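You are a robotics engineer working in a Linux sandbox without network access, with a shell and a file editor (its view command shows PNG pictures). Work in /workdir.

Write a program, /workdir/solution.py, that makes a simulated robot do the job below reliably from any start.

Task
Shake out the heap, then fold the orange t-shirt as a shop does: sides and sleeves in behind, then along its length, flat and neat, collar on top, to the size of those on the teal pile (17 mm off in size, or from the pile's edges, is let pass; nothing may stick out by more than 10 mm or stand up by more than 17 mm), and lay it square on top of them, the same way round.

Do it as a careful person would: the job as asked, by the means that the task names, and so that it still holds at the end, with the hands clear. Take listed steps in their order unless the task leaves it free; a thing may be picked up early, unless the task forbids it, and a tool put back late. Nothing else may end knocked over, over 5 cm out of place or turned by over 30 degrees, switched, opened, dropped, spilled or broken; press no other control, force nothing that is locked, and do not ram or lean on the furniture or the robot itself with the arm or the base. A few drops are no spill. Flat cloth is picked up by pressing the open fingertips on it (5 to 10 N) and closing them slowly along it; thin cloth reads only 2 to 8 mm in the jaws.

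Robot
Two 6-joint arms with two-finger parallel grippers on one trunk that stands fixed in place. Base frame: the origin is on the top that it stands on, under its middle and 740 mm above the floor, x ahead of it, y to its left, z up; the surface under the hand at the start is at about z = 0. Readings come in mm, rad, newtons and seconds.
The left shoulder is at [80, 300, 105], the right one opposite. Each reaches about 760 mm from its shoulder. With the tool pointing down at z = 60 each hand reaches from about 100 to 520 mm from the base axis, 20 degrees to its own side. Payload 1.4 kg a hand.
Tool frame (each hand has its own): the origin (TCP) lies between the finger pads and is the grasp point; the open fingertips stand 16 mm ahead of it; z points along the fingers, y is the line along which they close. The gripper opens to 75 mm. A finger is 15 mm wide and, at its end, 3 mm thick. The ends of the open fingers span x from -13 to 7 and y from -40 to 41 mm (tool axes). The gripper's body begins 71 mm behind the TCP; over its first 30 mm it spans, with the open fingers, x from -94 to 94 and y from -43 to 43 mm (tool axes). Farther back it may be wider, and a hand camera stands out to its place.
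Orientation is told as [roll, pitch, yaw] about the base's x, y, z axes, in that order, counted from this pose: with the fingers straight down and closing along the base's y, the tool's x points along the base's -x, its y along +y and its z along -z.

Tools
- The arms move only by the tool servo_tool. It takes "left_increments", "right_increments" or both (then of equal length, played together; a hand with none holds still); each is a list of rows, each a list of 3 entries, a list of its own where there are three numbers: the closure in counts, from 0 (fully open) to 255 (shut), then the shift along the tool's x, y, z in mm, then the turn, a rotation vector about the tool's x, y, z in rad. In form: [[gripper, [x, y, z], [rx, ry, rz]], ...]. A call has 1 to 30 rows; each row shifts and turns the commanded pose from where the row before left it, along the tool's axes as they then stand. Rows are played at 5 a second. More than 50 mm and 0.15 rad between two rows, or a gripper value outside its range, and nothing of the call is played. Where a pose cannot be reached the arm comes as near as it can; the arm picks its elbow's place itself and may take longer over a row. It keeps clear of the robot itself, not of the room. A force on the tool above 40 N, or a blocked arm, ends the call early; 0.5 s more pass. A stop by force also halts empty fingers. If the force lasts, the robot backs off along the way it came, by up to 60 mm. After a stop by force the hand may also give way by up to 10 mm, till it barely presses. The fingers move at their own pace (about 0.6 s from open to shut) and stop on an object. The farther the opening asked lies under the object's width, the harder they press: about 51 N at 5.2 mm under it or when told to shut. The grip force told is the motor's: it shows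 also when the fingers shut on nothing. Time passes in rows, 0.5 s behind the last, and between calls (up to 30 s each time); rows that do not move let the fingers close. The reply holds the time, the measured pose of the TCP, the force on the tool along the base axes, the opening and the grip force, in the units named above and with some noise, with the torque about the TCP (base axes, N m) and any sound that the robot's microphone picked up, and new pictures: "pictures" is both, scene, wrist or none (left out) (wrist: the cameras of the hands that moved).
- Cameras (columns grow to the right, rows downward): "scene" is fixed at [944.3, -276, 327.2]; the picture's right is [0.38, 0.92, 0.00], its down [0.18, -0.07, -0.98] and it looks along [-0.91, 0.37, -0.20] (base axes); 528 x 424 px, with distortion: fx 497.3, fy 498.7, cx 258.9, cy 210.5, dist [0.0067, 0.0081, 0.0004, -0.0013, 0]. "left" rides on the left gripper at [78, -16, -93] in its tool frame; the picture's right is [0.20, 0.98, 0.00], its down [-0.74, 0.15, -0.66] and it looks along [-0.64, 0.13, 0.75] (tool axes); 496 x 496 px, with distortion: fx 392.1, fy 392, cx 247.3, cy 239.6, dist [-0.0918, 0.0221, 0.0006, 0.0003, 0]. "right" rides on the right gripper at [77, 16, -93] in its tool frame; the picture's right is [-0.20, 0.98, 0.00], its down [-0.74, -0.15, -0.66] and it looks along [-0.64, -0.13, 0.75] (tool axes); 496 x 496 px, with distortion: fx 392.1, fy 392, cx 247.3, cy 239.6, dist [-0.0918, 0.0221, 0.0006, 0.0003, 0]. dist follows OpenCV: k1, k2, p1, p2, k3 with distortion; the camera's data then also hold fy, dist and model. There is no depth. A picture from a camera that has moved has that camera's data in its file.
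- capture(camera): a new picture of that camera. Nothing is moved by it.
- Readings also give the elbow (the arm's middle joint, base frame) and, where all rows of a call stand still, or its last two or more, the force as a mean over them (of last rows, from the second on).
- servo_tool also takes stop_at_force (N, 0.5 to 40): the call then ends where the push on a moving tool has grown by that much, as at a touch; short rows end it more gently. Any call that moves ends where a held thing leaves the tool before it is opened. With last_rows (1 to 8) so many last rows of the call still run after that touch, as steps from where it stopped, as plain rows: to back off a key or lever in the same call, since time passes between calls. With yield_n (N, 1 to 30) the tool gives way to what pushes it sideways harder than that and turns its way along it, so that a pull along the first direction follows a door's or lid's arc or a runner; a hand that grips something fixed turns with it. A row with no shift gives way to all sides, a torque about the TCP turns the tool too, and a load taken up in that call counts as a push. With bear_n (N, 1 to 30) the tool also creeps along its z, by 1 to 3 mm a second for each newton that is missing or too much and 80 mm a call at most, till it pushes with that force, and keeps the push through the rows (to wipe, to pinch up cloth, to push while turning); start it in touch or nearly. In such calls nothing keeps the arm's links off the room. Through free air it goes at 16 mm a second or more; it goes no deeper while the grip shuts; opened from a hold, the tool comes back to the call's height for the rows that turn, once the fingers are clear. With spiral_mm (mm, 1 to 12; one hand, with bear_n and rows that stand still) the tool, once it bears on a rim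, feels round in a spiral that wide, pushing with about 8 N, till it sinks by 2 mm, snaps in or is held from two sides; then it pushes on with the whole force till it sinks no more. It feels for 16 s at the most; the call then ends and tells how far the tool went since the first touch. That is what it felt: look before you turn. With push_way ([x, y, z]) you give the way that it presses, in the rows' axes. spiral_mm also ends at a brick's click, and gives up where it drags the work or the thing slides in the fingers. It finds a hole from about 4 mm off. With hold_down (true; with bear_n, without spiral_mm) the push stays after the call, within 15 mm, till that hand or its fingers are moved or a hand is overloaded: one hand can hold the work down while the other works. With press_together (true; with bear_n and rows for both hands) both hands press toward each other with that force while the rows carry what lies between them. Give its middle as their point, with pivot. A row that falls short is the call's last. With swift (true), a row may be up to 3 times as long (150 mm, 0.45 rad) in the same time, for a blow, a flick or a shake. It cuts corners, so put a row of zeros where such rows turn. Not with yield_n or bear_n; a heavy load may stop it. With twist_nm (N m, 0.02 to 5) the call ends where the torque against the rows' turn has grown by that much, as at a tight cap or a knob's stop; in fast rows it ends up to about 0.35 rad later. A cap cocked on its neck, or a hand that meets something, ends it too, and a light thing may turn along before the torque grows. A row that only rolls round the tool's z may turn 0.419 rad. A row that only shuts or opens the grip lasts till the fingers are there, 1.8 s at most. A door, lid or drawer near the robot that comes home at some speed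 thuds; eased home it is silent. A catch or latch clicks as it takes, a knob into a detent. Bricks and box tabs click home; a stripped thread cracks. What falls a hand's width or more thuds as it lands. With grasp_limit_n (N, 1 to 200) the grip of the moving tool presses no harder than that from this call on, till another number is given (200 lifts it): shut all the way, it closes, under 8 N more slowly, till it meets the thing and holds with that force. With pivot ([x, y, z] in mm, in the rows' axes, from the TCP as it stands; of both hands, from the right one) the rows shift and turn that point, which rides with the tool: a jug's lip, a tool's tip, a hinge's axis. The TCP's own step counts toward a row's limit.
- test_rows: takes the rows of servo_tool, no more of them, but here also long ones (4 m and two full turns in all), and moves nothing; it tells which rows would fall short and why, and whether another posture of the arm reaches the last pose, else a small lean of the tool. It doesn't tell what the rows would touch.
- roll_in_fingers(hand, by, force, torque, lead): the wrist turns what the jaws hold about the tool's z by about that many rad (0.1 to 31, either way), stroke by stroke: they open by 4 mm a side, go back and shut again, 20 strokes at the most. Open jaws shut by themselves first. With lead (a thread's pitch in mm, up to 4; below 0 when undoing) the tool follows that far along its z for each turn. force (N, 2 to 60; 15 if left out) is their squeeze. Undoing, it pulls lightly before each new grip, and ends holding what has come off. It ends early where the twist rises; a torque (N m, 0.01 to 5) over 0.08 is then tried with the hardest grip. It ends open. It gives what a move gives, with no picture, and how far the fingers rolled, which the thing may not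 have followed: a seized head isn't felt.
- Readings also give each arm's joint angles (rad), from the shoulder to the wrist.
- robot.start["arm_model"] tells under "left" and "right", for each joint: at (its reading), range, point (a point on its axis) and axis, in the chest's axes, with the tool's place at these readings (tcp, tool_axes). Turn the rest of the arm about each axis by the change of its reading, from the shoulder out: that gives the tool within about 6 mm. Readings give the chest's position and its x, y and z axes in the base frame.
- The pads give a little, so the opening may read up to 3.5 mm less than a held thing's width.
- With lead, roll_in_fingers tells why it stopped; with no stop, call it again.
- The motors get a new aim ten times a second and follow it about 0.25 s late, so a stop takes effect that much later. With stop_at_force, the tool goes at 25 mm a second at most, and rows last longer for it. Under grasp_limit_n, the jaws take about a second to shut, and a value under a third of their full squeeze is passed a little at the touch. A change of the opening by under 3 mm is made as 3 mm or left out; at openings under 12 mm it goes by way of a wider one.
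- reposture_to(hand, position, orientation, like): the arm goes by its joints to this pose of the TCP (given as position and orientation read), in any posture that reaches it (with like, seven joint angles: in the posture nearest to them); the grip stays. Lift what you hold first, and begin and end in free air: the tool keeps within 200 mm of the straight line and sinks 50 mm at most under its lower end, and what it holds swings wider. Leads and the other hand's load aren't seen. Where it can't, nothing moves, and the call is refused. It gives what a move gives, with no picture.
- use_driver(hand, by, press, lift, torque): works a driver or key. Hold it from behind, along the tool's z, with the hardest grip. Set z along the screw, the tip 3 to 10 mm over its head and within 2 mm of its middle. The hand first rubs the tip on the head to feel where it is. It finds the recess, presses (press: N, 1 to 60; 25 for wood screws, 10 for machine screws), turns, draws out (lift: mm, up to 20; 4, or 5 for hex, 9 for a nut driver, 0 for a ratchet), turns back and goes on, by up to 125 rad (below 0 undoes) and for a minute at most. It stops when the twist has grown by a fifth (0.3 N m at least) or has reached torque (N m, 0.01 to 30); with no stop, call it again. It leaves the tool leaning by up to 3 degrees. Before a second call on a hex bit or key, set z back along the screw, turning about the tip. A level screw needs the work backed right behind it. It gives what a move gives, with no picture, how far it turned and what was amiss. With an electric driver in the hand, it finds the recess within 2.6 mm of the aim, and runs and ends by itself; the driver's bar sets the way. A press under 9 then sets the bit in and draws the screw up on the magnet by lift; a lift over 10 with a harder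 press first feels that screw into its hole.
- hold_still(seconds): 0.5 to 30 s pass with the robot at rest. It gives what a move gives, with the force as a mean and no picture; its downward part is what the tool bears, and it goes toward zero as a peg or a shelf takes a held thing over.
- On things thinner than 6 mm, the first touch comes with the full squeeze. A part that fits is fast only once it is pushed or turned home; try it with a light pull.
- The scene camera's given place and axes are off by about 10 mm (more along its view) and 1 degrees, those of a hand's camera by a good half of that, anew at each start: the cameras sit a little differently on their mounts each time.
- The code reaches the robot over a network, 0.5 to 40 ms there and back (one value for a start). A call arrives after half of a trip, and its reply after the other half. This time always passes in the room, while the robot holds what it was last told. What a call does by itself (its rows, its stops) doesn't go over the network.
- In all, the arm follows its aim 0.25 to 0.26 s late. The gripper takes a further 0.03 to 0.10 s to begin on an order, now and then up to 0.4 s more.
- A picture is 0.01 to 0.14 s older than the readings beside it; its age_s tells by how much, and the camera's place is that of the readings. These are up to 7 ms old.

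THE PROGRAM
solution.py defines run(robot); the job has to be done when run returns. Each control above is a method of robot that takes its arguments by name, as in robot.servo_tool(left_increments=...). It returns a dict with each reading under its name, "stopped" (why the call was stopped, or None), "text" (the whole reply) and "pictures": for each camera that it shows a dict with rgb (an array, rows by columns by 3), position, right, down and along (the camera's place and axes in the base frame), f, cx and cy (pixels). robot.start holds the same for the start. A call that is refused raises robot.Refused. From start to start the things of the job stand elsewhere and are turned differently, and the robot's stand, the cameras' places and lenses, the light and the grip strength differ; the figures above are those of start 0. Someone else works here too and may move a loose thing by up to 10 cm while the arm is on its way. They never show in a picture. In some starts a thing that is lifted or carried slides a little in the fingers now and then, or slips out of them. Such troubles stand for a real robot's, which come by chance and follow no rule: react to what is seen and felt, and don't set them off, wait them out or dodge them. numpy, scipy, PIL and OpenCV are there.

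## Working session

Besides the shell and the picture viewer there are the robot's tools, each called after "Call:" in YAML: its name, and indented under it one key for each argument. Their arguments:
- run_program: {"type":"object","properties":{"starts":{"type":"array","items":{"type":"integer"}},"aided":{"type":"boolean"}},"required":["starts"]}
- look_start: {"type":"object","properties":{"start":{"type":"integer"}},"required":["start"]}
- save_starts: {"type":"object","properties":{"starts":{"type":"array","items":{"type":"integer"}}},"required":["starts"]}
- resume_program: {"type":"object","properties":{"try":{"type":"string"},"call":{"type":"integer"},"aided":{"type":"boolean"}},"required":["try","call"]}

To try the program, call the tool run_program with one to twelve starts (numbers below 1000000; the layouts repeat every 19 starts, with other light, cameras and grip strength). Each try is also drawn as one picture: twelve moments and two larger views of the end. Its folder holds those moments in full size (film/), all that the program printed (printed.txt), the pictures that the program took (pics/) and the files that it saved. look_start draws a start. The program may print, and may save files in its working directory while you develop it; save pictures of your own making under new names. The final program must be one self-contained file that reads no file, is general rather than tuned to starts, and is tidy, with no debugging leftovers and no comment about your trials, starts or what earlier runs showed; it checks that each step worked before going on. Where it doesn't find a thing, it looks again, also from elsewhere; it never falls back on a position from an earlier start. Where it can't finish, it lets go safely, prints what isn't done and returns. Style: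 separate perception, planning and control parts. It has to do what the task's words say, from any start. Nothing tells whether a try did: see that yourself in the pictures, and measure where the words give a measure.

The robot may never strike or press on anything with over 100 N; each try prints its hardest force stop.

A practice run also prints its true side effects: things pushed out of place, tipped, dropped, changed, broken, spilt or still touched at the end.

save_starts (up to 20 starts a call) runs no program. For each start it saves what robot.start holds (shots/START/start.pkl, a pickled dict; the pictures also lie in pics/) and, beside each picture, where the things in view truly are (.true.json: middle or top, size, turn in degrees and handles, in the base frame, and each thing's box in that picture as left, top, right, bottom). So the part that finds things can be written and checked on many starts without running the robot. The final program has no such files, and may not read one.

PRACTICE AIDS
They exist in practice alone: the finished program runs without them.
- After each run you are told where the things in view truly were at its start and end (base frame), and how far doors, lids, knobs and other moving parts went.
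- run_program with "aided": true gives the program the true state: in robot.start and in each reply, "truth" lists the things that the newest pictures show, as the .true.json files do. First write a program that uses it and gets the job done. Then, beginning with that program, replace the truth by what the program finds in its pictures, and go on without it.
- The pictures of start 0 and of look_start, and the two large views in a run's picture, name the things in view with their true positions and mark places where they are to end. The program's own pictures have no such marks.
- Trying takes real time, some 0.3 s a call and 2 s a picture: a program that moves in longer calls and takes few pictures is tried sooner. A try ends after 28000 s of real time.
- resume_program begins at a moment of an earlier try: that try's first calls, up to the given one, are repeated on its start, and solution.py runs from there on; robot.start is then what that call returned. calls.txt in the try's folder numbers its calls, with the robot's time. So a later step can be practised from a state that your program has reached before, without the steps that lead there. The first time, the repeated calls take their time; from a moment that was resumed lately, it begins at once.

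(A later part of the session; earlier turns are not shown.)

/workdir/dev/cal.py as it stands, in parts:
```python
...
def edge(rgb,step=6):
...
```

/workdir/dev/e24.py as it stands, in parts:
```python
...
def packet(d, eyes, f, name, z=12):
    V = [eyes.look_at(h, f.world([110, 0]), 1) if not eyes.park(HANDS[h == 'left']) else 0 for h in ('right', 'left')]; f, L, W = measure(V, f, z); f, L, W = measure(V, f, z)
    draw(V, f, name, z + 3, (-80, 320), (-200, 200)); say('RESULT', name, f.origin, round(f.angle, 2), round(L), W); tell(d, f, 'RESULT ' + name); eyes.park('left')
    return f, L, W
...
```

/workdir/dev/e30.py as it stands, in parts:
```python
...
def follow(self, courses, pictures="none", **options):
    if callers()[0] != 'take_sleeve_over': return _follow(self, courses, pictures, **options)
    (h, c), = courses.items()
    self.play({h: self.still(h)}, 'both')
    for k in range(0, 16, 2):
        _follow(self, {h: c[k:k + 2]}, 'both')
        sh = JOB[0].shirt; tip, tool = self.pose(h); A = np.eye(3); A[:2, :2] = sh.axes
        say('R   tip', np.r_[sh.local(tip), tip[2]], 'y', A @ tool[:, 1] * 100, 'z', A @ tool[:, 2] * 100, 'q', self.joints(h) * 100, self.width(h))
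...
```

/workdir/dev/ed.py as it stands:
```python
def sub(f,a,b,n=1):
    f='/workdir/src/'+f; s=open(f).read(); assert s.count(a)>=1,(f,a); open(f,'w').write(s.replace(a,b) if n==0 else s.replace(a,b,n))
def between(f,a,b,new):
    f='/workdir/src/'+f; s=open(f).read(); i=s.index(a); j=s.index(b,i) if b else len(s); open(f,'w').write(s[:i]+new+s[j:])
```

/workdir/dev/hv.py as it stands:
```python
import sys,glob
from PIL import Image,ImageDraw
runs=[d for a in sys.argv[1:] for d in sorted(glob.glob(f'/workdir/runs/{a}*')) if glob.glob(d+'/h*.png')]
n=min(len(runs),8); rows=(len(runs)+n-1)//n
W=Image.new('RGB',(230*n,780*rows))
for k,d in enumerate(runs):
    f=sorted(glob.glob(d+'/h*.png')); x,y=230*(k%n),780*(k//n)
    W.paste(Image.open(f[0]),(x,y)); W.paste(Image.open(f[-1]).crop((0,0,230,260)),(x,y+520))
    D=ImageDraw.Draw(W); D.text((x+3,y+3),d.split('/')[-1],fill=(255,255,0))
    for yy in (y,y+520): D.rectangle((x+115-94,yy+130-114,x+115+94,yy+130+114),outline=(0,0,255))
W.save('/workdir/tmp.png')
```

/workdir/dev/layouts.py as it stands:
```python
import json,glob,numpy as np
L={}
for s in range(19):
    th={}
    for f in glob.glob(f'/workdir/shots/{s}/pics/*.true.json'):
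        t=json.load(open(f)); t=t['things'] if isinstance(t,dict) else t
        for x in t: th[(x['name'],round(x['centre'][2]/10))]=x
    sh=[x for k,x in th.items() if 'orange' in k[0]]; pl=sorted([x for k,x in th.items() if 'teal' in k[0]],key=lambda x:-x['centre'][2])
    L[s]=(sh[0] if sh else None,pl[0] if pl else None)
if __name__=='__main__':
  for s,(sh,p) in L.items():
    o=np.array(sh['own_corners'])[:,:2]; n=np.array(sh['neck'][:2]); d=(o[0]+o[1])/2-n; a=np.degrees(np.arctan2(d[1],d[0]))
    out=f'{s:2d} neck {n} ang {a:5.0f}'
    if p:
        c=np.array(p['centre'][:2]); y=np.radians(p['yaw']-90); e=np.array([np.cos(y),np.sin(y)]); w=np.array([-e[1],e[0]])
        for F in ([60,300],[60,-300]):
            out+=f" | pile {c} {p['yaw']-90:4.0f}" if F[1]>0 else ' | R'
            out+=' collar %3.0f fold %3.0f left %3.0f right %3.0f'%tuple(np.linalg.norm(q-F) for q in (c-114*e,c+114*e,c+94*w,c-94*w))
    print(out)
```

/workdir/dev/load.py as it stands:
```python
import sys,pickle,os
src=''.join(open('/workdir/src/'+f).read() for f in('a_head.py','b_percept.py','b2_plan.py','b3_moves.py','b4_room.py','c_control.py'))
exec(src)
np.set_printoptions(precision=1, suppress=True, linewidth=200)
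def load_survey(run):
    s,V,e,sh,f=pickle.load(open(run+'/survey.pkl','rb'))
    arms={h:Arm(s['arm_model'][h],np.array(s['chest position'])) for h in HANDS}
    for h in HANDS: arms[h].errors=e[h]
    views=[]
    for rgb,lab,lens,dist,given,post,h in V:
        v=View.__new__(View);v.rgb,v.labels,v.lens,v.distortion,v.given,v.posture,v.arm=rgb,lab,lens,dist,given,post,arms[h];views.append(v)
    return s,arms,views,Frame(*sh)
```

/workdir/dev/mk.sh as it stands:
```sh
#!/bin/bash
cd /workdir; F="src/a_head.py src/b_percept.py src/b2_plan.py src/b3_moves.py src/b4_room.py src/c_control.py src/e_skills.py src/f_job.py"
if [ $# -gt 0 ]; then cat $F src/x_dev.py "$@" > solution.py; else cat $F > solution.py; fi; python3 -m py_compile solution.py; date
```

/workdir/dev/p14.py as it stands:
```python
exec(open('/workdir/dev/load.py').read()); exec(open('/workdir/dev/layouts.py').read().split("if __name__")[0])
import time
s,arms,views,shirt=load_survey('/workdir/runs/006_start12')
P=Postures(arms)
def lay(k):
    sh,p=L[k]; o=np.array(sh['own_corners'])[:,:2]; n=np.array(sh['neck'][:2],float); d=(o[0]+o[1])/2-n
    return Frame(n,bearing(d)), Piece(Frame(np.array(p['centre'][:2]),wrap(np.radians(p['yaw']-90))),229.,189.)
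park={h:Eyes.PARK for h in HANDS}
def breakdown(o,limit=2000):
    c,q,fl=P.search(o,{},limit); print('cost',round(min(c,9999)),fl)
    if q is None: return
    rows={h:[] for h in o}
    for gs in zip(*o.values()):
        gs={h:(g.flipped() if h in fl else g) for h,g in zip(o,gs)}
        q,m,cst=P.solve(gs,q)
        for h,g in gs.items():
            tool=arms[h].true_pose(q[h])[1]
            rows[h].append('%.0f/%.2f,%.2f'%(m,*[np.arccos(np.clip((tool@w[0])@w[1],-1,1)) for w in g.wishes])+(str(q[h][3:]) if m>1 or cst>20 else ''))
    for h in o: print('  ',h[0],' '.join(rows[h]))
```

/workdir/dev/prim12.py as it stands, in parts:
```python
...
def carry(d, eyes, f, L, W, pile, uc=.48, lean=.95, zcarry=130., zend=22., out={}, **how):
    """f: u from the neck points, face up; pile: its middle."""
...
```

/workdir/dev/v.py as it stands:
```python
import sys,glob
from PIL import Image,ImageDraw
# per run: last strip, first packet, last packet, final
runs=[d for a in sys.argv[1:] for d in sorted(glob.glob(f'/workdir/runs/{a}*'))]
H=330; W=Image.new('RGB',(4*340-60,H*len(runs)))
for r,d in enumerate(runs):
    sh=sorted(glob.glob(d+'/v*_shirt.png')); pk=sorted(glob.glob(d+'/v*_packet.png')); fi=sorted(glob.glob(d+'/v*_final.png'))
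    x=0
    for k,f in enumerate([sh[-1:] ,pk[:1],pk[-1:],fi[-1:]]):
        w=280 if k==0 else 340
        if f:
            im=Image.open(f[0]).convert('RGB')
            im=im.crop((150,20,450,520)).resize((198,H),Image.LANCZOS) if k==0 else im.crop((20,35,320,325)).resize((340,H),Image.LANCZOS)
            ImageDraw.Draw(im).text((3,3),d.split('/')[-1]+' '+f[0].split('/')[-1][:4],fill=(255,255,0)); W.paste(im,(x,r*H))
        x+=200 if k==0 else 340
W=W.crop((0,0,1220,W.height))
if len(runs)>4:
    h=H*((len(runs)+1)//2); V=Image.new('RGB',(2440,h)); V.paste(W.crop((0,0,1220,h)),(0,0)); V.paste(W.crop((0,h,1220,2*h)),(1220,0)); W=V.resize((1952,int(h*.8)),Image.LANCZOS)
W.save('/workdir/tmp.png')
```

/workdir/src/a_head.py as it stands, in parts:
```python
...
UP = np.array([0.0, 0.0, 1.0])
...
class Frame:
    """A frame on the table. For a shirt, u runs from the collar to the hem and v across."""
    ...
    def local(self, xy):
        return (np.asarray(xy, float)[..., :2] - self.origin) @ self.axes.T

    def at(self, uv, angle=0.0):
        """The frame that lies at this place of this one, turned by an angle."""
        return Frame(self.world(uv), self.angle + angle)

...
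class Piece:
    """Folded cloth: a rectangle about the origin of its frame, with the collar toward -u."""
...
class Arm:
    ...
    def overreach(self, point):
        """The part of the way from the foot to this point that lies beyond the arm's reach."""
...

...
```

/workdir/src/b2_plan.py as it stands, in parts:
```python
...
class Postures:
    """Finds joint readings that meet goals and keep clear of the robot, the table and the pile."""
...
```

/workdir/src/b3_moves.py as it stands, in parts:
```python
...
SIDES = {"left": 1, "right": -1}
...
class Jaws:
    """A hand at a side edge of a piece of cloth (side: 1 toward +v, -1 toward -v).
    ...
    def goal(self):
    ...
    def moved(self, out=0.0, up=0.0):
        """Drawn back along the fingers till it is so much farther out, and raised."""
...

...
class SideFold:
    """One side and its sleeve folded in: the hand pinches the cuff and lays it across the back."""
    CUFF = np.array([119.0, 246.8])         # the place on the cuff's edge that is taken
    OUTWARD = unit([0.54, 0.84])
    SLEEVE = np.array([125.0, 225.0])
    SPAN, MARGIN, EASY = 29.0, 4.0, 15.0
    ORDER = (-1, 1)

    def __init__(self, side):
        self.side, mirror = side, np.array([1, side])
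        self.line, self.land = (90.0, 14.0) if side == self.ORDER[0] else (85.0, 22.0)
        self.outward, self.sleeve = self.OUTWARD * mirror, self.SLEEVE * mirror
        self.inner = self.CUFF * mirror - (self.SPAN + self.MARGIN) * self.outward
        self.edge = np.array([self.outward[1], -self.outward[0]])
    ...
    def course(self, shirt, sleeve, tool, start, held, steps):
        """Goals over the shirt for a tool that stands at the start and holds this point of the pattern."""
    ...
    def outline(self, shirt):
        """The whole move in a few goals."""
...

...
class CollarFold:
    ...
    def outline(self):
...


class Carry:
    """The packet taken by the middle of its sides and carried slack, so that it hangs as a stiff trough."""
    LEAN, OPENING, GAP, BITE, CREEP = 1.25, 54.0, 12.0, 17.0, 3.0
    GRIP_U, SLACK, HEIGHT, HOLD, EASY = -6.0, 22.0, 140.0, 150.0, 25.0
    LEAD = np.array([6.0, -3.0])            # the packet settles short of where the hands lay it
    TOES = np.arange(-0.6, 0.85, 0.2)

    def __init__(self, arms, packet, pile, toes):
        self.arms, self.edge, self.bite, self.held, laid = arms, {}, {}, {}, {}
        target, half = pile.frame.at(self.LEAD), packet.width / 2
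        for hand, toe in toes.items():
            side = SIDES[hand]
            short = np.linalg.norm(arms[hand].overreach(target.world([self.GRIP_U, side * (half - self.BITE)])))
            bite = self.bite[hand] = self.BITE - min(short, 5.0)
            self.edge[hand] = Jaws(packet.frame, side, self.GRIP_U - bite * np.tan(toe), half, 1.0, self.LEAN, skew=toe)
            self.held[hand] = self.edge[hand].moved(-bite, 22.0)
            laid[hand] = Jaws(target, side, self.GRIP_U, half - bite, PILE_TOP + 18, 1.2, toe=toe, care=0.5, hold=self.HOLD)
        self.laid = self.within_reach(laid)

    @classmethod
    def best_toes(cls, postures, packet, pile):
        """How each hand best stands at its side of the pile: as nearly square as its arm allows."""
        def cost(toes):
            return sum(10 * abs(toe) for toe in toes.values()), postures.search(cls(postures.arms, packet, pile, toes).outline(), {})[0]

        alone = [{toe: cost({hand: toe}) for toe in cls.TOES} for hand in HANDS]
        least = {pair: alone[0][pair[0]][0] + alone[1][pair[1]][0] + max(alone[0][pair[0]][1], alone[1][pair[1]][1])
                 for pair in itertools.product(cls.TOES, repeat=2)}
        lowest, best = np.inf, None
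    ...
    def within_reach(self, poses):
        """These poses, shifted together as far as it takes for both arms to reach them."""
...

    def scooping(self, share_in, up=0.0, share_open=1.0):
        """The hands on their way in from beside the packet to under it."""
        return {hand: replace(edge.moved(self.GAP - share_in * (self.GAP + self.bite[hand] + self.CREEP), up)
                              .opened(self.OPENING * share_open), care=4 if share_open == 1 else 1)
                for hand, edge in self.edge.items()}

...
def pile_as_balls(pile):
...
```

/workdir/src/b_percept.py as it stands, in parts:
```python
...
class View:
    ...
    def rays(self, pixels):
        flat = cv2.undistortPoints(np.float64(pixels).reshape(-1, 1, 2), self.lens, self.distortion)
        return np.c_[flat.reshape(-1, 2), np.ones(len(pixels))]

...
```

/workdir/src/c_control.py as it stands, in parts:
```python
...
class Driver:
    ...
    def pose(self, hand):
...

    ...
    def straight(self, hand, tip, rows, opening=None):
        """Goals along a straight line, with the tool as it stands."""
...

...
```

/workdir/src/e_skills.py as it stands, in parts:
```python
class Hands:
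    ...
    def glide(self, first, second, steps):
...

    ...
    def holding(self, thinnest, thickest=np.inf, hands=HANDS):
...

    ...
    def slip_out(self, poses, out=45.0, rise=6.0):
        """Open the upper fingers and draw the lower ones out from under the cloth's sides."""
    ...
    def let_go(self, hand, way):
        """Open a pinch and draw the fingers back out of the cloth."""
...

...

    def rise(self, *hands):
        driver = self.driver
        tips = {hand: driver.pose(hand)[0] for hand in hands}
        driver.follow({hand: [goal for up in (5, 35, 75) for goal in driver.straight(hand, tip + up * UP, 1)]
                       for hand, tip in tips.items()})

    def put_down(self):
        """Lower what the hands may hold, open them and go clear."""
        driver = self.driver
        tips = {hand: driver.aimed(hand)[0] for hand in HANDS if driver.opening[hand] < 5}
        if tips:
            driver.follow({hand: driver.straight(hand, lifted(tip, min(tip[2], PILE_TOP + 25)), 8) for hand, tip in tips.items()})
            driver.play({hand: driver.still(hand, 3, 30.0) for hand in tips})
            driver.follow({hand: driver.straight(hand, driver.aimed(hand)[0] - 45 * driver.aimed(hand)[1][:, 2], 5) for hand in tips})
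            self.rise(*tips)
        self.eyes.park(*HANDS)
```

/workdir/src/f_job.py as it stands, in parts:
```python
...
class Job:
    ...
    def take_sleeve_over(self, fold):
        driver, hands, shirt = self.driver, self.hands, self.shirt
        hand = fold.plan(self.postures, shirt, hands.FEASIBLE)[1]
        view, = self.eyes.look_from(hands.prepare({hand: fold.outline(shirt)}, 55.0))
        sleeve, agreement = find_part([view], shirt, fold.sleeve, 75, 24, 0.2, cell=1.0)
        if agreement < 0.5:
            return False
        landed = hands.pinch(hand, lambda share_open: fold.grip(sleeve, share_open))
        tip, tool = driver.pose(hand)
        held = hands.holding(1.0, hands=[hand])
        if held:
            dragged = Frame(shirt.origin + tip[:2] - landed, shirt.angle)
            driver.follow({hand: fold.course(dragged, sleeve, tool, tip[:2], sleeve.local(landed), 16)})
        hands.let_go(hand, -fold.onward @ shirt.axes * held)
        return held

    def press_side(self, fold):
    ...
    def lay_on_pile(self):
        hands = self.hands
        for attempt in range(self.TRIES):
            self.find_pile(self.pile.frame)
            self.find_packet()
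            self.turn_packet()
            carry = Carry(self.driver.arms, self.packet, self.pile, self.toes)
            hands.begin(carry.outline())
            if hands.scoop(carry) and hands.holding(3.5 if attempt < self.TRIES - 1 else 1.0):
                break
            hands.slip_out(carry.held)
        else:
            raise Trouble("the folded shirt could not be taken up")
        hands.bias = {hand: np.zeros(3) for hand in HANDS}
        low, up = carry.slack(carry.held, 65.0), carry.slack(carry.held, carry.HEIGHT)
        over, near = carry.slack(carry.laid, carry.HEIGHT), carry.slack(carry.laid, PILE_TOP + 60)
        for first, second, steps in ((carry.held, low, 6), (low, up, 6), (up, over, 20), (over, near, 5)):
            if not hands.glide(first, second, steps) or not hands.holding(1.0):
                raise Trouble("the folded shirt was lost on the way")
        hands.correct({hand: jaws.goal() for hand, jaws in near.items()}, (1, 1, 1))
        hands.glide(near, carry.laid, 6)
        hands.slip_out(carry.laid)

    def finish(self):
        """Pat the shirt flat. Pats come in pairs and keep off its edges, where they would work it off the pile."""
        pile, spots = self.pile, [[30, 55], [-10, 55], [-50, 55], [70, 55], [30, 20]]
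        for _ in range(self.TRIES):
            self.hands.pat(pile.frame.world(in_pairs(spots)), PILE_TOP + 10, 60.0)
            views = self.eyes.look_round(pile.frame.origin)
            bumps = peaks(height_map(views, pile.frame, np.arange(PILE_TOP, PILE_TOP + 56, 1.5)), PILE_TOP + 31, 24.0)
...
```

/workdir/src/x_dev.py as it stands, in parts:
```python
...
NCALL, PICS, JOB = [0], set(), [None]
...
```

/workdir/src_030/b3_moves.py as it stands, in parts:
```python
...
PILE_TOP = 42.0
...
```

```bash
cd /workdir && python3 - <<'EOF'
exec(open('dev/ed.py').read())
sub('b3_moves.py', "SPAN, MARGIN, EASY = 29.0, 4.0, 15.0", "SPAN, MARGIN, EASY = 29.0, 4.0, 6.0")
between('b3_moves.py', "    LEAN, OPENING, GAP, BITE, CREEP = 1.25", "    @classmethod\n    def best_toes", '''    LEAN, OPENING, GAP, BITE, CREEP = 1.25, 54.0, 12.0, 22.0, 3.0
    GRIP_U, SLACK, HEIGHT, HOLD, EASY = -6.0, 20.0, 140.0, 150.0, 25.0
    LEAD = np.array([6.0, -3.0])            # the packet settles short of where the hands lay it
    TOES = np.arange(-0.6, 0.85, 0.2)

    def __init__(self, arms, packet, pile, toes):
        self.arms, half = arms, packet.width / 2
        self.edge = {hand: Jaws(packet.frame, SIDES[hand], self.GRIP_U - self.BITE * np.tan(toe), half, 1.0, self.LEAN, skew=toe)
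                     for hand, toe in toes.items()}
        self.held = {hand: edge.moved(-self.BITE, 22.0) for hand, edge in self.edge.items()}
        self.square = {hand: Jaws(pile.frame.at(self.LEAD), SIDES[hand], self.GRIP_U, half - self.BITE, PILE_TOP + 18, 1.2,
                                  toe=toe, care=0.5, hold=self.HOLD) for hand, toe in toes.items()}
        self.laid = self.within_reach(self.square)

''')
sub('b3_moves.py', "(self.GAP + self.bite[hand] + self.CREEP)", "(self.GAP + self.BITE + self.CREEP)")
sub('b3_moves.py', "    def scooping(self", '''    def short_hand(self):
        """The hand that can't reach its side of the pile, if there is one."""
        return next((hand for hand, jaws in self.square.items()
                     if np.linalg.norm(self.arms[hand].overreach(jaws.goal().tip)) > 4), None)

    def scooping(self''')
sub('f_job.py', """        hands.glide(near, carry.laid, 6)
        hands.slip_out(carry.laid)
""", """        hands.glide(near, carry.laid, 6)
        laid, short = dict(carry.laid), carry.short_hand()
        if short:                           # it lets go first, and the other one draws the shirt the rest of the way
            hands.slip_out({short: laid.pop(short)})
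            square = {hand: carry.square[hand] for hand in laid}
            hands.glide(laid, square, 5)
            laid = square
        hands.slip_out(laid)
""")
sub('f_job.py', """        held = hands.holding(1.0, hands=[hand])
        if held:
            dragged = Frame(shirt.origin + tip[:2] - landed, shirt.angle)
            driver.follow({hand: fold.course(dragged, sleeve, tool, tip[:2], sleeve.local(landed), 16)})
        hands.let_go(hand, -fold.onward @ shirt.axes * held)
        return held
""", """        if not hands.holding(1.0, hands=[hand]):
            hands.rise(hand, opening=20.0)
            return False
        dragged = Frame(shirt.origin + tip[:2] - landed, shirt.angle)
        driver.follow({hand: fold.course(dragged, sleeve, tool, tip[:2], sleeve.local(landed), 16)})
        hands.let_go(hand, -fold.onward @ shirt.axes)
        return True
""")
between('e_skills.py', "    def rise(self", "    def put_down", '''    def rise(self, *hands, opening=None):
        """Stop pressing and go straight up."""
        driver = self.driver
        tips = {hand: driver.pose(hand)[0] for hand in hands}
        driver.follow({hand: [goal for up in (5, 12, 35, 75) for goal in driver.straight(hand, tip + up * UP, 1, opening)]
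                       for hand, tip in tips.items()})

''')
EOF
rm -f cache/{1,2,3,4,5,6,12,13,16,17}.pkl; cat > dev/e31.py <<'EOF'

PICS |= {'let_go', 'lay_on_pile', 'scoop'}
EOF
dev/mk.sh dev/e31.py; cat > dev/p20.py <<'EOF'
exec(open('/workdir/dev/p14.py').read())
for k in (12,16,18,3,4,7):
    sh,pile=lay(k); P.obstacles=pile_as_balls(pile)
    pk=Piece(Frame(np.array([410.,-210 if k in (3,16,18) else 0]),pile.frame.angle/4-.45),226.,186.)
    toes=Carry.best_toes(Postures(arms),pk,pile); c=Carry(arms,pk,pile,toes); print(k,toes,c.short_hand()); breakdown(c.outline())
EOF
python3 dev/p20.py | sed 's/np.float64//g'
```

```text
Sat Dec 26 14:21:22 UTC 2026
12 {'left': (0.8000000000000002), 'right': (-0.19999999999999996)} right
cost 35 ['right']Traceback (most recent call last):
  File "/workdir/dev/p20.py", line 5, in <module>
    toes=Carry.best_toes(Postures(arms),pk,pile); c=Carry(arms,pk,pile,toes); print(k,toes,c.short_hand()); breakdown(c.outline())
                                                                                                            ~~~~~~~~~^^^^^^^^^^^^^
  File "<string>", line 18, in breakdown
TypeError: not all arguments converted during string formatting
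```

```bash
cd /workdir && sed -i "s|rows\[h\].append('%.0f/%.2f,%.2f'%(m,\*\[np.arccos(np.clip((tool@w\[0\])@w\[1\],-1,1)) for w in g.wishes\])|rows[h].append('%.0f/'%m+','.join('%.2f'%np.arccos(np.clip((tool@w[0])@w[1],-1,1)) for w in g.wishes)|" dev/p14.py; python3 dev/p20.py | sed 's/np.float64//g'
```

```text
12 {'left': (0.8000000000000002), 'right': (-0.19999999999999996)} right
cost 35 ['right']
   l 2/0.02,0.02,0.01[-0.4  0.5  0.9] 2/0.02,0.02,0.01[-0.6  0.6  1. ] 1/0.05,0.07,0.00 0/0.00,0.01,0.00 0/0.02,0.03,0.00 0/0.05,0.06,0.00 0/0.21,0.30,0.01 0/0.41,0.58,0.03 0/0.47,0.08,0.47
   r 2/0.02,0.02,0.01[-1.1  0.7 -1.9] 2/0.02,0.02,0.02[-1.1  0.8 -1.8] 1/0.50,0.51,0.00 0/0.12,0.12,0.00 0/0.07,0.07,0.00 0/0.13,0.13,0.00 0/0.58,0.59,0.00 0/0.10,0.10,0.00 0/0.02,0.02,0.01
16 {'left': (-0.39999999999999997), 'right': (0.20000000000000007)} None
cost 45 []
   l 1/0.15,0.00,0.15[0.9 0.3 0.3] 1/0.11,0.01,0.11[0.8 0.3 0.4] 0/0.62,0.66,0.08[0.6 0.1 0.8] 0/0.01,0.01,0.00 0/0.08,0.09,0.00 0/0.05,0.06,0.00 0/0.43,0.47,0.01 0/0.86,0.94,0.02[0.8 1.2 1.6] 1/0.70,0.43,0.66
   r 1/0.02,0.02,0.01[ 1.   0.4 -0.4] 1/0.01,0.02,0.01[ 0.7  0.3 -0.1] 0/0.04,0.04,0.00[1.  0.7 0.1] 0/0.00,0.00,0.00 0/0.00,0.00,0.00 0/0.00,0.00,0.00 0/0.01,0.01,0.00 0/0.05,0.05,0.00[ 1.4  0.5 -0.5] 1/0.13,0.02,0.13
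18 {'left': (0.20000000000000007), 'right': (-0.19999999999999996)} None
cost 36 ['left']
   l 2/0.02,0.03,0.03[-0.6  0.7 -2. ] 2/0.02,0.02,0.02[-0.6  0.7 -1.9] 0/0.44,0.45,0.01 0/0.17,0.18,0.01 0/0.01,0.01,0.00 0/0.01,0.01,0.00 0/0.14,0.14,0.00 0/0.40,0.41,0.02 1/0.53,0.59,0.16
   r 2/0.07,0.02,0.07[ 1.4  0.5 -0.8] 2/0.02,0.02,0.01[ 1.4  0.5 -0.7] 0/0.04,0.02,0.03 0/0.02,0.01,0.02 0/0.00,0.00,0.00 0/0.03,0.02,0.02 0/0.15,0.12,0.09 0/0.12,0.12,0.02 1/0.16,0.02,0.16
3 {'left': (0.4), 'right': (1.1102230246251565e-16)} None
cost 46 []
   l 2/0.02,0.02,0.01[-0.6  0.8  1.2] 2/0.02,0.02,0.01[-0.6  0.8  1.3] 0/0.11,0.12,0.00 0/0.02,0.03,0.00 0/0.03,0.03,0.00 0/0.01,0.01,0.00 0/0.14,0.15,0.02 0/0.58,0.64,0.04[0.7 2.1 2. ] 0/0.58,0.82,0.29[1.  2.3 2. ]
   r 2/0.02,0.02,0.01[ 1.2  0.4 -0.6] 2/0.02,0.02,0.01[ 1.   0.4 -0.4] 0/0.04,0.04,0.00 0/0.01,0.01,0.00 0/0.00,0.00,0.00 0/0.01,0.01,0.00 0/0.01,0.00,0.00 0/0.03,0.03,0.00[ 1.4  0.5 -0.5] 0/0.10,0.01,0.10[ 1.4  0.4 -0.5]
4 {'left': (0.8000000000000002), 'right': (-0.39999999999999997)} None
cost 72 ['right']
   l 3/0.02,0.02,0.01[-0.4  0.5  0.8] 2/0.02,0.02,0.01[-0.5  0.6  1. ] 0/0.05,0.07,0.00 0/0.00,0.01,0.00 0/0.04,0.05,0.00 0/0.16,0.22,0.01 1/0.42,0.59,0.01 4/0.51,0.72,0.03[ 1.4  0.7 -1.5] 0/0.65,0.25,0.65
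   r 3/0.14,0.07,0.16[-1.1  0.7 -2. ] 2/0.05,0.04,0.07[-1.   0.7 -2. ] 0/0.41,0.44,0.01 0/0.08,0.09,0.00 0/0.04,0.04,0.00 0/0.08,0.09,0.00 1/0.33,0.36,0.04 4/0.26,0.25,0.15[ 0.3  1.1 -1.5] 0/0.26,0.16,0.21
7 {'left': (0.8000000000000002), 'right': (1.1102230246251565e-16)} None
cost 31 []
   l 2/0.02,0.02,0.01[-0.5  0.5  0.9] 2/0.02,0.02,0.01[-0.6  0.6  1.1] 0/0.05,0.08,0.00 0/0.01,0.01,0.00 0/0.01,0.02,0.00 0/0.04,0.05,0.00 0/0.10,0.14,0.01 0/0.26,0.36,0.02 0/0.35,0.08,0.35
   r 2/0.02,0.02,0.01[-1.   0.8  1.2] 2/0.02,0.02,0.01[-1.1  0.9  1.3] 0/0.14,0.14,0.00 0/0.04,0.04,0.00 0/0.05,0.05,0.00 0/0.11,0.11,0.00 0/0.49,0.49,0.01 0/0.03,0.03,0.00 0/0.06,0.02,0.05
```

Call:
run_program:
  starts: [3,16,18,12,6,14,7,15,4,0,10,1]
  aided: true

```text
start 3: the program ran to its end; ended at 144 s after 49 calls; force stops 0; side effects: none; picture: runs/039_start3/film.png
truly, at the start (base frame, mm): orange t-shirt middle [399.0, -358.0, 2.0], its own corners (two of the hem, then the upper outer ends) [[443.0, -76.0, 2.0], [680.0, -310.0, 2.0], [498.0, -617.0, 3.0], [138.0, -262.0, 3.0]], the middle of its top edge [256.0, -502.0, 2.0], 100% lying open; folded teal t-shirt middle [250.0, 57.0, 31.0], turned 132.0 degrees; folded teal t-shirt middle [243.0, 50.0, 10.0], turned 130.0 degrees
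truly, at the end (base frame, mm): orange t-shirt middle [387.0, -332.0, 4.0], its own corners (two of the hem, then the upper outer ends) [[452.0, -77.0, 2.0], [609.0, -256.0, 5.0], [299.0, -419.0, 20.0], [152.0, -257.0, 2.0]], the middle of its top edge [270.0, -495.0, 2.0], 77% lying open; folded teal t-shirt middle [250.0, 57.0, 31.0], turned 132.0 degrees; folded teal t-shirt middle [243.0, 50.0, 10.0], turned 130.0 degrees
TROUBLE Trouble('the arms cannot reach')

start 16: the program ran to its end; ended at 657 s after 182 calls; force stops 0; side effects: none; picture: runs/039_start16/film.png
truly, at the start (base frame, mm): orange t-shirt middle [463.0, -340.0, 2.0], its own corners (two of the hem, then the upper outer ends) [[446.0, -55.0, 2.0], [727.0, -233.0, 2.0], [614.0, -572.0, 3.0], [188.0, -301.0, 3.0]], the middle of its top edge [354.0, -511.0, 2.0], 100% lying open; folded teal t-shirt middle [219.0, 76.0, 31.0], turned 150.0 degrees; folded teal t-shirt middle [221.0, 60.0, 10.0], turned 147.0 degrees
truly, at the end (base frame, mm): orange t-shirt middle [224.0, 91.0, 55.0], its own corners (two of the hem, then the upper outer ends) [[266.0, -3.0, 48.0], [155.0, 59.0, 47.0], [198.0, 118.0, 57.0], [305.0, 23.0, 49.0]], the middle of its top edge [161.0, -14.0, 43.0], 29% lying open; folded teal t-shirt middle [219.0, 76.0, 31.0], turned 150.0 degrees; folded teal t-shirt middle [221.0, 60.0, 10.0], turned 147.0 degrees
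The shirt lies on the pile, 236 by 214 mm; its edges are at most 16 mm off the pile's.

start 18: the program ran to its end; ended at 504 s after 142 calls; force stops 0; side effects: none; picture: runs/039_start18/film.png
truly, at the start (base frame, mm): orange t-shirt middle [458.0, -324.0, 2.0], its own corners (two of the hem, then the upper outer ends) [[452.0, -39.0, 2.0], [727.0, -227.0, 2.0], [601.0, -562.0, 3.0], [185.0, -276.0, 3.0]], the middle of its top edge [343.0, -491.0, 2.0], 100% lying open; folded teal t-shirt middle [215.0, 96.0, 31.0], turned 131.0 degrees; folded teal t-shirt middle [208.0, 89.0, 10.0], turned 128.0 degrees
truly, at the end (base frame, mm): orange t-shirt middle [224.0, 100.0, 55.0], its own corners (two of the hem, then the upper outer ends) [[224.0, 6.0, 47.0], [135.0, 101.0, 47.0], [212.0, 112.0, 49.0], [237.0, 63.0, 57.0]], the middle of its top edge [140.0, 26.0, 43.0], 28% lying open; folded teal t-shirt middle [215.0, 96.0, 31.0], turned 131.0 degrees; folded teal t-shirt middle [208.0, 89.0, 10.0], turned 128.0 degrees
The shirt lies on the pile, 225 by 202 mm; its edges are at most 13 mm off the pile's.

start 12: the program ran to its end; ended at 466 s after 155 calls; force stops 0; side effects: none; picture: runs/039_start12/film.png
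truly, at the start (base frame, mm): orange t-shirt middle [294.0, -8.0, 2.0], its own corners (two of the hem, then the upper outer ends) [[543.0, 131.0, 2.0], [505.0, -200.0, 2.0], [152.0, -246.0, 3.0], [208.0, 255.0, 3.0]], the middle of its top edge [92.0, 14.0, 2.0], 100% lying open; folded teal t-shirt middle [400.0, 511.0, 31.0], turned 73.0 degrees; folded teal t-shirt middle [390.0, 510.0, 10.0], turned 71.0 degrees
truly, at the end (base frame, mm): orange t-shirt middle [402.0, 490.0, 54.0], its own corners (two of the hem, then the upper outer ends) [[318.0, 458.0, 43.0], [352.0, 579.0, 44.0], [382.0, 543.0, 53.0], [362.0, 400.0, 43.0]], the middle of its top edge [303.0, 524.0, 43.0], 27% lying open; folded teal t-shirt middle [400.0, 511.0, 31.0], turned 73.0 degrees; folded teal t-shirt middle [390.0, 510.0, 10.0], turned 71.0 degrees
The shirt lies on the pile, 220 by 207 mm; its edges are at most 29 mm off the pile's.
TROUBLE Trouble('the shirt does not lie square')

start 6: the program ran to its end; ended at 496 s after 169 calls; force stops 0; side effects: none; picture: runs/039_start6/film.png
truly, at the start (base frame, mm): orange t-shirt middle [297.0, -73.0, 2.0], its own corners (two of the hem, then the upper outer ends) [[528.0, 94.0, 2.0], [529.0, -239.0, 2.0], [183.0, -326.0, 3.0], [181.0, 179.0, 3.0]], the middle of its top edge [94.0, -74.0, 2.0], 100% lying open; folded teal t-shirt middle [396.0, 424.0, 31.0], turned 89.0 degrees; folded teal t-shirt middle [386.0, 422.0, 10.0], turned 87.0 degrees
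truly, at the end (base frame, mm): orange t-shirt middle [404.0, 417.0, 56.0], its own corners (two of the hem, then the upper outer ends) [[321.0, 365.0, 47.0], [325.0, 493.0, 47.0], [372.0, 460.0, 53.0], [397.0, 357.0, 53.0]], the middle of its top edge [297.0, 423.0, 43.0], 26% lying open; folded teal t-shirt middle [396.0, 424.0, 31.0], turned 89.0 degrees; folded teal t-shirt middle [386.0, 422.0, 10.0], turned 87.0 degrees
The shirt lies on the pile, 214 by 192 mm; its edges are at most 8 mm off the pile's.

start 14: the program ran to its end; ended at 452 s after 148 calls; force stops 0; side effects: none; picture: runs/039_start14/film.png
truly, at the start (base frame, mm): orange t-shirt middle [334.0, -156.0, 2.0], its own corners (two of the hem, then the upper outer ends) [[558.0, 21.0, 2.0], [573.0, -312.0, 2.0], [231.0, -414.0, 3.0], [208.0, 91.0, 3.0]], the middle of its top edge [131.0, -165.0, 2.0], 100% lying open; folded teal t-shirt middle [386.0, 287.0, 31.0], turned 98.0 degrees; folded teal t-shirt middle [375.0, 277.0, 10.0], turned 95.0 degrees
truly, at the end (base frame, mm): orange t-shirt middle [391.0, 286.0, 54.0], its own corners (two of the hem, then the upper outer ends) [[327.0, 213.0, 48.0], [309.0, 341.0, 47.0], [334.0, 364.0, 54.0], [374.0, 206.0, 52.0]], the middle of its top edge [282.0, 278.0, 43.0], 27% lying open; folded teal t-shirt middle [386.0, 287.0, 31.0], turned 98.0 degrees; folded teal t-shirt middle [375.0, 277.0, 10.0], turned 95.0 degrees
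The shirt lies on the pile, 220 by 207 mm; its edges are at most 15 mm off the pile's.

start 7: the program ran to its end; ended at 392 s after 127 calls; force stops 0; side effects: none; picture: runs/039_start7/film.png
truly, at the start (base frame, mm): orange t-shirt middle [275.0, 18.0, 2.0], its own corners (two of the hem, then the upper outer ends) [[521.0, 161.0, 2.0], [489.0, -170.0, 2.0], [136.0, -223.0, 3.0], [185.0, 280.0, 3.0]], the middle of its top edge [73.0, 37.0, 2.0], 100% lying open; folded teal t-shirt middle [357.0, 452.0, 31.0], turned 79.0 degrees; folded teal t-shirt middle [347.0, 454.0, 10.0], turned 76.0 degrees
truly, at the end (base frame, mm): orange t-shirt middle [362.0, 448.0, 55.0], its own corners (two of the hem, then the upper outer ends) [[277.0, 399.0, 45.0], [299.0, 535.0, 47.0], [363.0, 537.0, 53.0], [344.0, 368.0, 45.0]], the middle of its top edge [266.0, 468.0, 43.0], 26% lying open; folded teal t-shirt middle [357.0, 452.0, 31.0], turned 79.0 degrees; folded teal t-shirt middle [347.0, 454.0, 10.0], turned 76.0 degrees
The shirt lies on the pile, 222 by 189 mm; its edges are at most 10 mm off the pile's.

start 15: the program ran to its end; ended at 402 s after 134 calls; force stops 0; side effects: none; picture: runs/039_start15/film.png
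truly, at the start (base frame, mm): orange t-shirt middle [285.0, -42.0, 2.0], its own corners (two of the hem, then the upper outer ends) [[504.0, 140.0, 2.0], [528.0, -192.0, 2.0], [188.0, -302.0, 3.0], [152.0, 201.0, 3.0]], the middle of its top edge [83.0, -57.0, 2.0], 100% lying open; folded teal t-shirt middle [339.0, 419.0, 31.0], turned 122.0 degrees; folded teal t-shirt middle [334.0, 414.0, 10.0], turned 119.0 degrees
truly, at the end (base frame, mm): orange t-shirt middle [352.0, 421.0, 55.0], its own corners (two of the hem, then the upper outer ends) [[317.0, 332.0, 43.0], [265.0, 451.0, 47.0], [291.0, 438.0, 47.0], [374.0, 384.0, 61.0]], the middle of its top edge [255.0, 364.0, 43.0], 28% lying open; folded teal t-shirt middle [339.0, 419.0, 31.0], turned 122.0 degrees; folded teal t-shirt middle [334.0, 414.0, 10.0], turned 119.0 degrees
The shirt lies on the pile, 224 by 207 mm; its edges are at most 14 mm off the pile's.

start 4: the program ran to its end; ended at 457 s after 152 calls; force stops 0; side effects: none; picture: runs/039_start4/film.png
truly, at the start (base frame, mm): orange t-shirt middle [291.0, -32.0, 2.0], its own corners (two of the hem, then the upper outer ends) [[520.0, 138.0, 2.0], [525.0, -195.0, 2.0], [180.0, -286.0, 3.0], [172.0, 218.0, 3.0]], the middle of its top edge [88.0, -35.0, 2.0], 100% lying open; folded teal t-shirt middle [257.0, 483.0, 31.0], turned 71.0 degrees; folded teal t-shirt middle [248.0, 481.0, 10.0], turned 69.0 degrees
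truly, at the end (base frame, mm): orange t-shirt middle [266.0, 475.0, 54.0], its own corners (two of the hem, then the upper outer ends) [[169.0, 428.0, 48.0], [216.0, 559.0, 45.0], [246.0, 534.0, 58.0], [227.0, 404.0, 55.0]], the middle of its top edge [163.0, 518.0, 43.0], 27% lying open; folded teal t-shirt middle [257.0, 483.0, 31.0], turned 71.0 degrees; folded teal t-shirt middle [248.0, 481.0, 10.0], turned 69.0 degrees
The shirt lies on the pile, 225 by 200 mm; its edges are at most 12 mm off the pile's.

start 0: the program ran to its end; ended at 458 s after 155 calls; force stops 0; side effects: none; picture: runs/039_start0/film.png
truly, at the start (base frame, mm): orange t-shirt middle [287.0, 12.0, 2.0], its own corners (two of the hem, then the upper outer ends) [[547.0, 129.0, 2.0], [481.0, -197.0, 2.0], [124.0, -212.0, 3.0], [225.0, 282.0, 3.0]], the middle of its top edge [88.0, 53.0, 2.0], 100% lying open; folded teal t-shirt middle [335.0, 462.0, 31.0], turned 76.0 degrees; folded teal t-shirt middle [326.0, 462.0, 10.0], turned 74.0 degrees
truly, at the end (base frame, mm): orange t-shirt middle [345.0, 465.0, 55.0], its own corners (two of the hem, then the upper outer ends) [[260.0, 409.0, 48.0], [298.0, 560.0, 47.0], [340.0, 494.0, 47.0], [313.0, 366.0, 48.0]], the middle of its top edge [230.0, 483.0, 43.0], 28% lying open; folded teal t-shirt middle [335.0, 462.0, 31.0], turned 76.0 degrees; folded teal t-shirt middle [326.0, 463.0, 10.0], turned 74.0 degrees
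The shirt lies on the pile, 230 by 201 mm; its edges are at most 13 mm off the pile's.

start 10: the program ran to its end; ended at 488 s after 166 calls; force stops 0; side effects: none; picture: runs/039_start10/film.png
truly, at the start (base frame, mm): orange t-shirt middle [295.0, -71.0, 2.0], its own corners (two of the hem, then the upper outer ends) [[497.0, 131.0, 2.0], [550.0, -198.0, 2.0], [222.0, -339.0, 3.0], [141.0, 159.0, 3.0]], the middle of its top edge [95.0, -104.0, 2.0], 100% lying open; folded teal t-shirt middle [302.0, 387.0, 31.0], turned 63.0 degrees; folded teal t-shirt middle [293.0, 383.0, 10.0], turned 61.0 degrees
truly, at the end (base frame, mm): orange t-shirt middle [300.0, 375.0, 55.0], its own corners (two of the hem, then the upper outer ends) [[205.0, 349.0, 47.0], [256.0, 471.0, 44.0], [321.0, 458.0, 54.0], [256.0, 338.0, 55.0]], the middle of its top edge [210.0, 433.0, 43.0], 27% lying open; folded teal t-shirt middle [302.0, 387.0, 31.0], turned 63.0 degrees; folded teal t-shirt middle [293.0, 383.0, 10.0], turned 61.0 degrees
The shirt lies on the pile, 224 by 201 mm; its edges are at most 19 mm off the pile's.
TROUBLE Trouble('the shirt does not lie square')

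start 1: the program ran to its end; ended at 498 s after 183 calls; force stops 0; side effects: none; picture: runs/039_start1/film.png
truly, at the start (base frame, mm): orange t-shirt middle [302.0, -85.0, 2.0], its own corners (two of the hem, then the upper outer ends) [[525.0, 92.0, 2.0], [541.0, -241.0, 2.0], [199.0, -343.0, 3.0], [175.0, 161.0, 3.0]], the middle of its top edge [99.0, -95.0, 2.0], 100% lying open; folded teal t-shirt middle [360.0, 358.0, 31.0], turned 72.0 degrees; folded teal t-shirt middle [350.0, 356.0, 10.0], turned 69.0 degrees
truly, at the end (base frame, mm): orange t-shirt middle [361.0, 320.0, 53.0], its own corners (two of the hem, then the upper outer ends) [[288.0, 280.0, 42.0], [339.0, 202.0, 10.0], [333.0, 365.0, 43.0], [326.0, 270.0, 69.0]], the middle of its top edge [284.0, 372.0, 43.0], 28% lying open; folded teal t-shirt middle [360.0, 358.0, 31.0], turned 72.0 degrees; folded teal t-shirt middle [350.0, 356.0, 10.0], turned 69.0 degrees
The shirt lies on the pile, 201 by 225 mm; its edges are at most 33 mm off the pile's.
TROUBLE Trouble('the shirt does not lie square')
```

```bash
cd /workdir && python3 dev/v.py 039; cp tmp.png tmp2.png; python3 dev/hv.py 039; for d in runs/039_start*; do echo "== $d"; grep -E "^R (FINAL|  scoop|  height|  TEAL|FAIL|TROUB)" $d/log.txt | sed 's/np.float64//g; s/0000000000[0-9]*//g' | cut -c1-220; done
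```

```text
== runs/039_start0
R   scoop 122 True [8.2, 8.2] {'left': (0.8), 'right': (1.1102230246251565e-16)}
R   height 138 16633 [49.5 64.5 76.5 81.  97.5] [[-4, 88, 98], [26, -69, 81], [50, -66, 80]] true [81.0]
R   height 146 18640 [49.5 66.  76.5 78.  79.5] [[-92, -63, 80], [-58, 68, 78], [-34, 62, 78]] true [78.0]
R   height 154 17450 [49.5 64.5 75.  78.  78. ] [[-47, 62, 78], [-24, 70, 76], [20, -64, 76]] true [75.0]
R FINAL box u -120.5 109.0 v -97.5 103.5 rect [-4.  2.] [201. 228.] 3.2 sides [(-96, 91), (-94, 97), (-91, 99), (-94, 102), (-81, 103), (-85, 100)] ends [(-105, 101), (-105, 107), (-111, 104)]
== runs/039_start1
R   scoop 134 True [3.4, 7.8] {'left': (0.8), 'right': (1.1102230246251565e-16)}
R   scoop 150 True [3.7, 8.2] {'left': (0.8), 'right': (1.1102230246251565e-16)}
R   height 166 16390 [54.  64.5 82.5 87.  87. ] [[8, -88, 87], [30, -76, 87], [-14, -105, 86]] true [88.0]
R   height 174 16532 [54.  64.5 81.  84.  85.5] [[7, -88, 86], [22, -69, 84], [-16, -105, 82]] true [85.0]
R   height 182 16347 [54.  64.5 79.5 82.5 82.5] [[1, -87, 82], [8, -63, 81], [25, -86, 81]] true [82.0]
R FINAL box u -93.5 107.5 v -121.5 103.5 rect [ 8. -9.] [201. 224.] -0.6 sides [(-97, 69), (-105, 96), (-114, 103), (-111, 97), (-112, 90), (-112, 40)] ends [(-92, 106), (-75, 104), (-83, 58)]
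R TROUBLE Trouble('the shirt does not lie square') 
== runs/039_start10
R FAIL 96 travel<park<look_at stopped in row 7 (right hand): the arm was blocked; the commanded pose is now the measured one []
R   scoop 133 True [6.5, 7.8] {'left': (0.8), 'right': (-0.39999999999999997)}
R   height 149 10861 [51.  66.  76.5 81.  81. ] [[-10, -72, 81], [14, -74, 81], [2, -94, 80]] true [79.0]
R   height 157 12124 [51.  67.5 76.5 79.5 79.5] [[-16, -63, 80], [8, -70, 80], [-14, -87, 76]] true [77.0]
R   height 165 12480 [51. 66. 75. 78. 78.] [[-18, -50, 78], [-2, -68, 78], [16, -86, 76]] true [77.0]
R FINAL box u -116.0 107.5 v -106.5 94.5 rect [-4. -6.] [191. 217.] -4.2 sides [(-91, 94), (-97, 93), (-96, 90), (-96, 84), (-102, 76), (-106, 70)] ends [(-108, 97), (-98, 104), (-107, 104)]
R TROUBLE Trouble('the shirt does not lie square') 
== runs/039_start12
R   scoop 120 True [4.8, 8.0] {'left': (0.8), 'right': (1.1102230246251565e-16)}
R   height 138 18518 [48.  64.5 75.  81.  82.5] [[30, -105, 82], [32, -81, 80], [52, -96, 80]] true [81.0]
R   height 146 18546 [48.  64.5 72.  75.  75. ] [[-29, 3, 75], [14, -105, 75], [36, -93, 75]] true [76.0]
R   height 154 19071 [49.5 64.5 70.5 72.  73.5] [[20, -105, 74], [-34, -70, 72], [-6, -105, 72]] true [73.0]
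R FINAL box u -117.5 103.0 v -118.5 88.5 rect [-10. -14.] [205. 220.] -2.7 sides [(-97, 87), (-102, 88), (-106, 88), (-115, 88), (-115, 82), (-115, 73)] ends [(-107, 97), (-101, 100), (-101, 101)]
R TROUBLE Trouble('the shirt does not lie square') 
== runs/039_start14
R   scoop 115 True [6.3, 7.3] {'left': (0.2), 'right': (1.1102230246251565e-16)}
R   height 131 19860 [54.  66.  75.  78.  79.5] [[26, -92, 80], [-16, -90, 78], [2, -74, 78]] true [79.0]
R   height 139 19196 [54.  66.  73.5 76.5 76.5] [[-46, 56, 76], [-16, -80, 76], [1, -98, 76]] true [76.0]
R   height 147 19507 [54.  66.  73.5 75.  76.5] [[-46, 57, 76], [-23, -80, 75], [1, -78, 75]] true [75.0]
R FINAL box u -116.0 104.5 v -102.0 105.0 rect [-6.  2.] [207. 220.] 0.0 sides [(-102, 105), (-102, 103), (-100, 100), (-96, 96), (-90, 91), (-90, 84)] ends [(-104, 95), (-104, 104), (-108, 101)]
== runs/039_start15
R   scoop 103 True [5.1, 7.4] {'left': (0.2), 'right': (0.2)}
R   height 119 18514 [48.  64.5 72.  75.  75. ] [[0, -66, 75], [24, -74, 75], [-35, 66, 74]] true [76.0]
R   height 127 19330 [48.  64.5 72.  72.  73.5] [[2, -57, 74], [-54, 63, 72], [-34, 75, 72]] true [73.0]
R   height 133 19261 [46.5 64.5 72.  73.5 73.5] [[-52, 62, 74], [-30, 74, 74], [-44, -2, 72]] true [73.0]
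R FINAL box u -114.5 109.0 v -103.5 103.5 rect [-6. -0.] [203. 223.] -4.8 sides [(-90, 96), (-94, 97), (-99, 103), (-102, 100), (-102, 90), (-102, 84)] ends [(-104, 98), (-101, 106), (-101, 109)]
== runs/039_start16
R   scoop 144 True [7.2, 7.5] {'left': (0.2), 'right': (0.2)}
R FAIL 150 move<slip_out<lay_on_pile None ["left hand out of reach, approached as far as the arm can: row 11 (row 11: the arm would meet the robot's body; short by 6.0 mm and 0.017 rad)"]
R   height 161 16252 [48. 63. 78. 87. 87.] [[20, 75, 87], [20, 100, 86], [-12, 58, 80]] true [87.0]
R   height 171 15884 [48.  61.5 75.  81.  82.5] [[32, 74, 82], [31, 98, 81], [54, 86, 78]] true [82.0]
R   height 181 16449 [46.5 61.5 76.5 79.5 81. ] [[28, 75, 81], [26, 99, 80], [38, 52, 80]] true [80.0]
R FINAL box u -120.5 115.0 v -106.5 108.0 rect [-1.  1.] [214. 235.] -2.4 sides [(-91, 97), (-93, 105), (-97, 106), (-103, 108), (-85, 103), (-79, 99)] ends [(-107, 113), (-105, 113), (-108, 106)]
== runs/039_start18
R   scoop 104 True [7.8, 7.3] {'left': (0.4), 'right': (1.1102230246251565e-16)}
R   height 121 20224 [48.  66.  78.  79.5 79.5] [[0, -58, 80], [18, -76, 80], [13, -100, 78]] true [78.0]
R   height 131 19906 [49.5 66.  76.5 78.  78. ] [[-2, -54, 78], [20, -63, 78], [-47, -74, 76]] true [76.0]
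R   height 141 20598 [48. 66. 75. 78. 78.] [[-2, -52, 78], [20, -63, 78], [-32, -62, 76]] true [76.0]
R FINAL box u -116.0 109.0 v -102.0 100.5 rect [-4. -0.] [202. 226.] -0.8 sides [(-88, 99), (-99, 100), (-100, 100), (-100, 100), (-97, 97), (-100, 87)] ends [(-98, 104), (-101, 109), (-104, 107)]
== runs/039_start3
R TROUBLE Trouble('the arms cannot reach') 
== runs/039_start4
R   scoop 119 True [7.0, 8.1] {'left': (0.8), 'right': (-0.39999999999999997)}
R   height 135 18712 [48.  63.  76.5 79.5 79.5] [[28, -82, 80], [43, -102, 78], [34, -58, 76]] true [78.0]
R   height 143 18757 [48.  63.  73.5 75.  75. ] [[-6, -98, 75], [6, -76, 75], [18, -100, 75]] true [75.0]
R   height 151 18904 [48.  61.5 72.  73.5 75. ] [[7, -96, 75], [37, -102, 74], [74, -94, 74]] true [73.0]
R FINAL box u -113.0 112.0 v -100.5 99.0 rect [-3. -5.] [200. 220.] -4.3 sides [(-96, 99), (-100, 99), (-97, 96), (-96, 94), (-94, 88), (-99, 82)] ends [(-102, 92), (-99, 104), (-101, 112)]
== runs/039_start6
R   scoop 136 True [6.2, 8.7] {'left': (0.6), 'right': (1.1102230246251565e-16)}
R   height 152 18642 [57.  67.5 81.  84.  85.5] [[0, -84, 86], [20, -72, 84], [18, -100, 82]] true [85.0]
R   height 160 18369 [54.  67.5 78.  81.  81. ] [[10, -74, 81], [32, -82, 81], [8, -98, 80]] true [80.0]
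R   height 168 17348 [55.5 66.  75.  78.  79.5] [[12, -76, 80], [26, -96, 80], [50, -105, 78]] true [79.0]
R FINAL box u -114.5 100.0 v -96.0 96.0 rect [-7. -0.] [192. 214.] 0.0 sides [(-90, 96), (-93, 96), (-96, 94), (-93, 91), (-93, 88), (-91, 79)] ends [(-102, 97), (-101, 100), (-104, 98)]
== runs/039_start7
R   scoop 94 True [7.8, 7.4] {'left': (0.8), 'right': (0.2)}
R   height 110 18010 [58.5 67.5 75.  78.  78. ] [[13, -78, 78], [28, -98, 78], [49, -86, 78]] true [77.0]
R   height 118 18397 [57.  66.  72.  73.5 73.5] [[-52, -58, 74], [-34, -42, 74], [-30, -72, 74]] true [73.0]
R   height 126 18731 [57.  66.  72.  73.5 73.5] [[-46, -52, 74], [-23, -62, 74], [6, -82, 74]] true [73.0]
R FINAL box u -117.5 104.5 v -96.0 93.0 rect [-6. -2.] [189. 222.] 0.0 sides [(-94, 93), (-96, 93), (-96, 93), (-94, 91), (-90, 87), (-88, 81)] ends [(-99, 100), (-96, 104), (-108, 103)]
```

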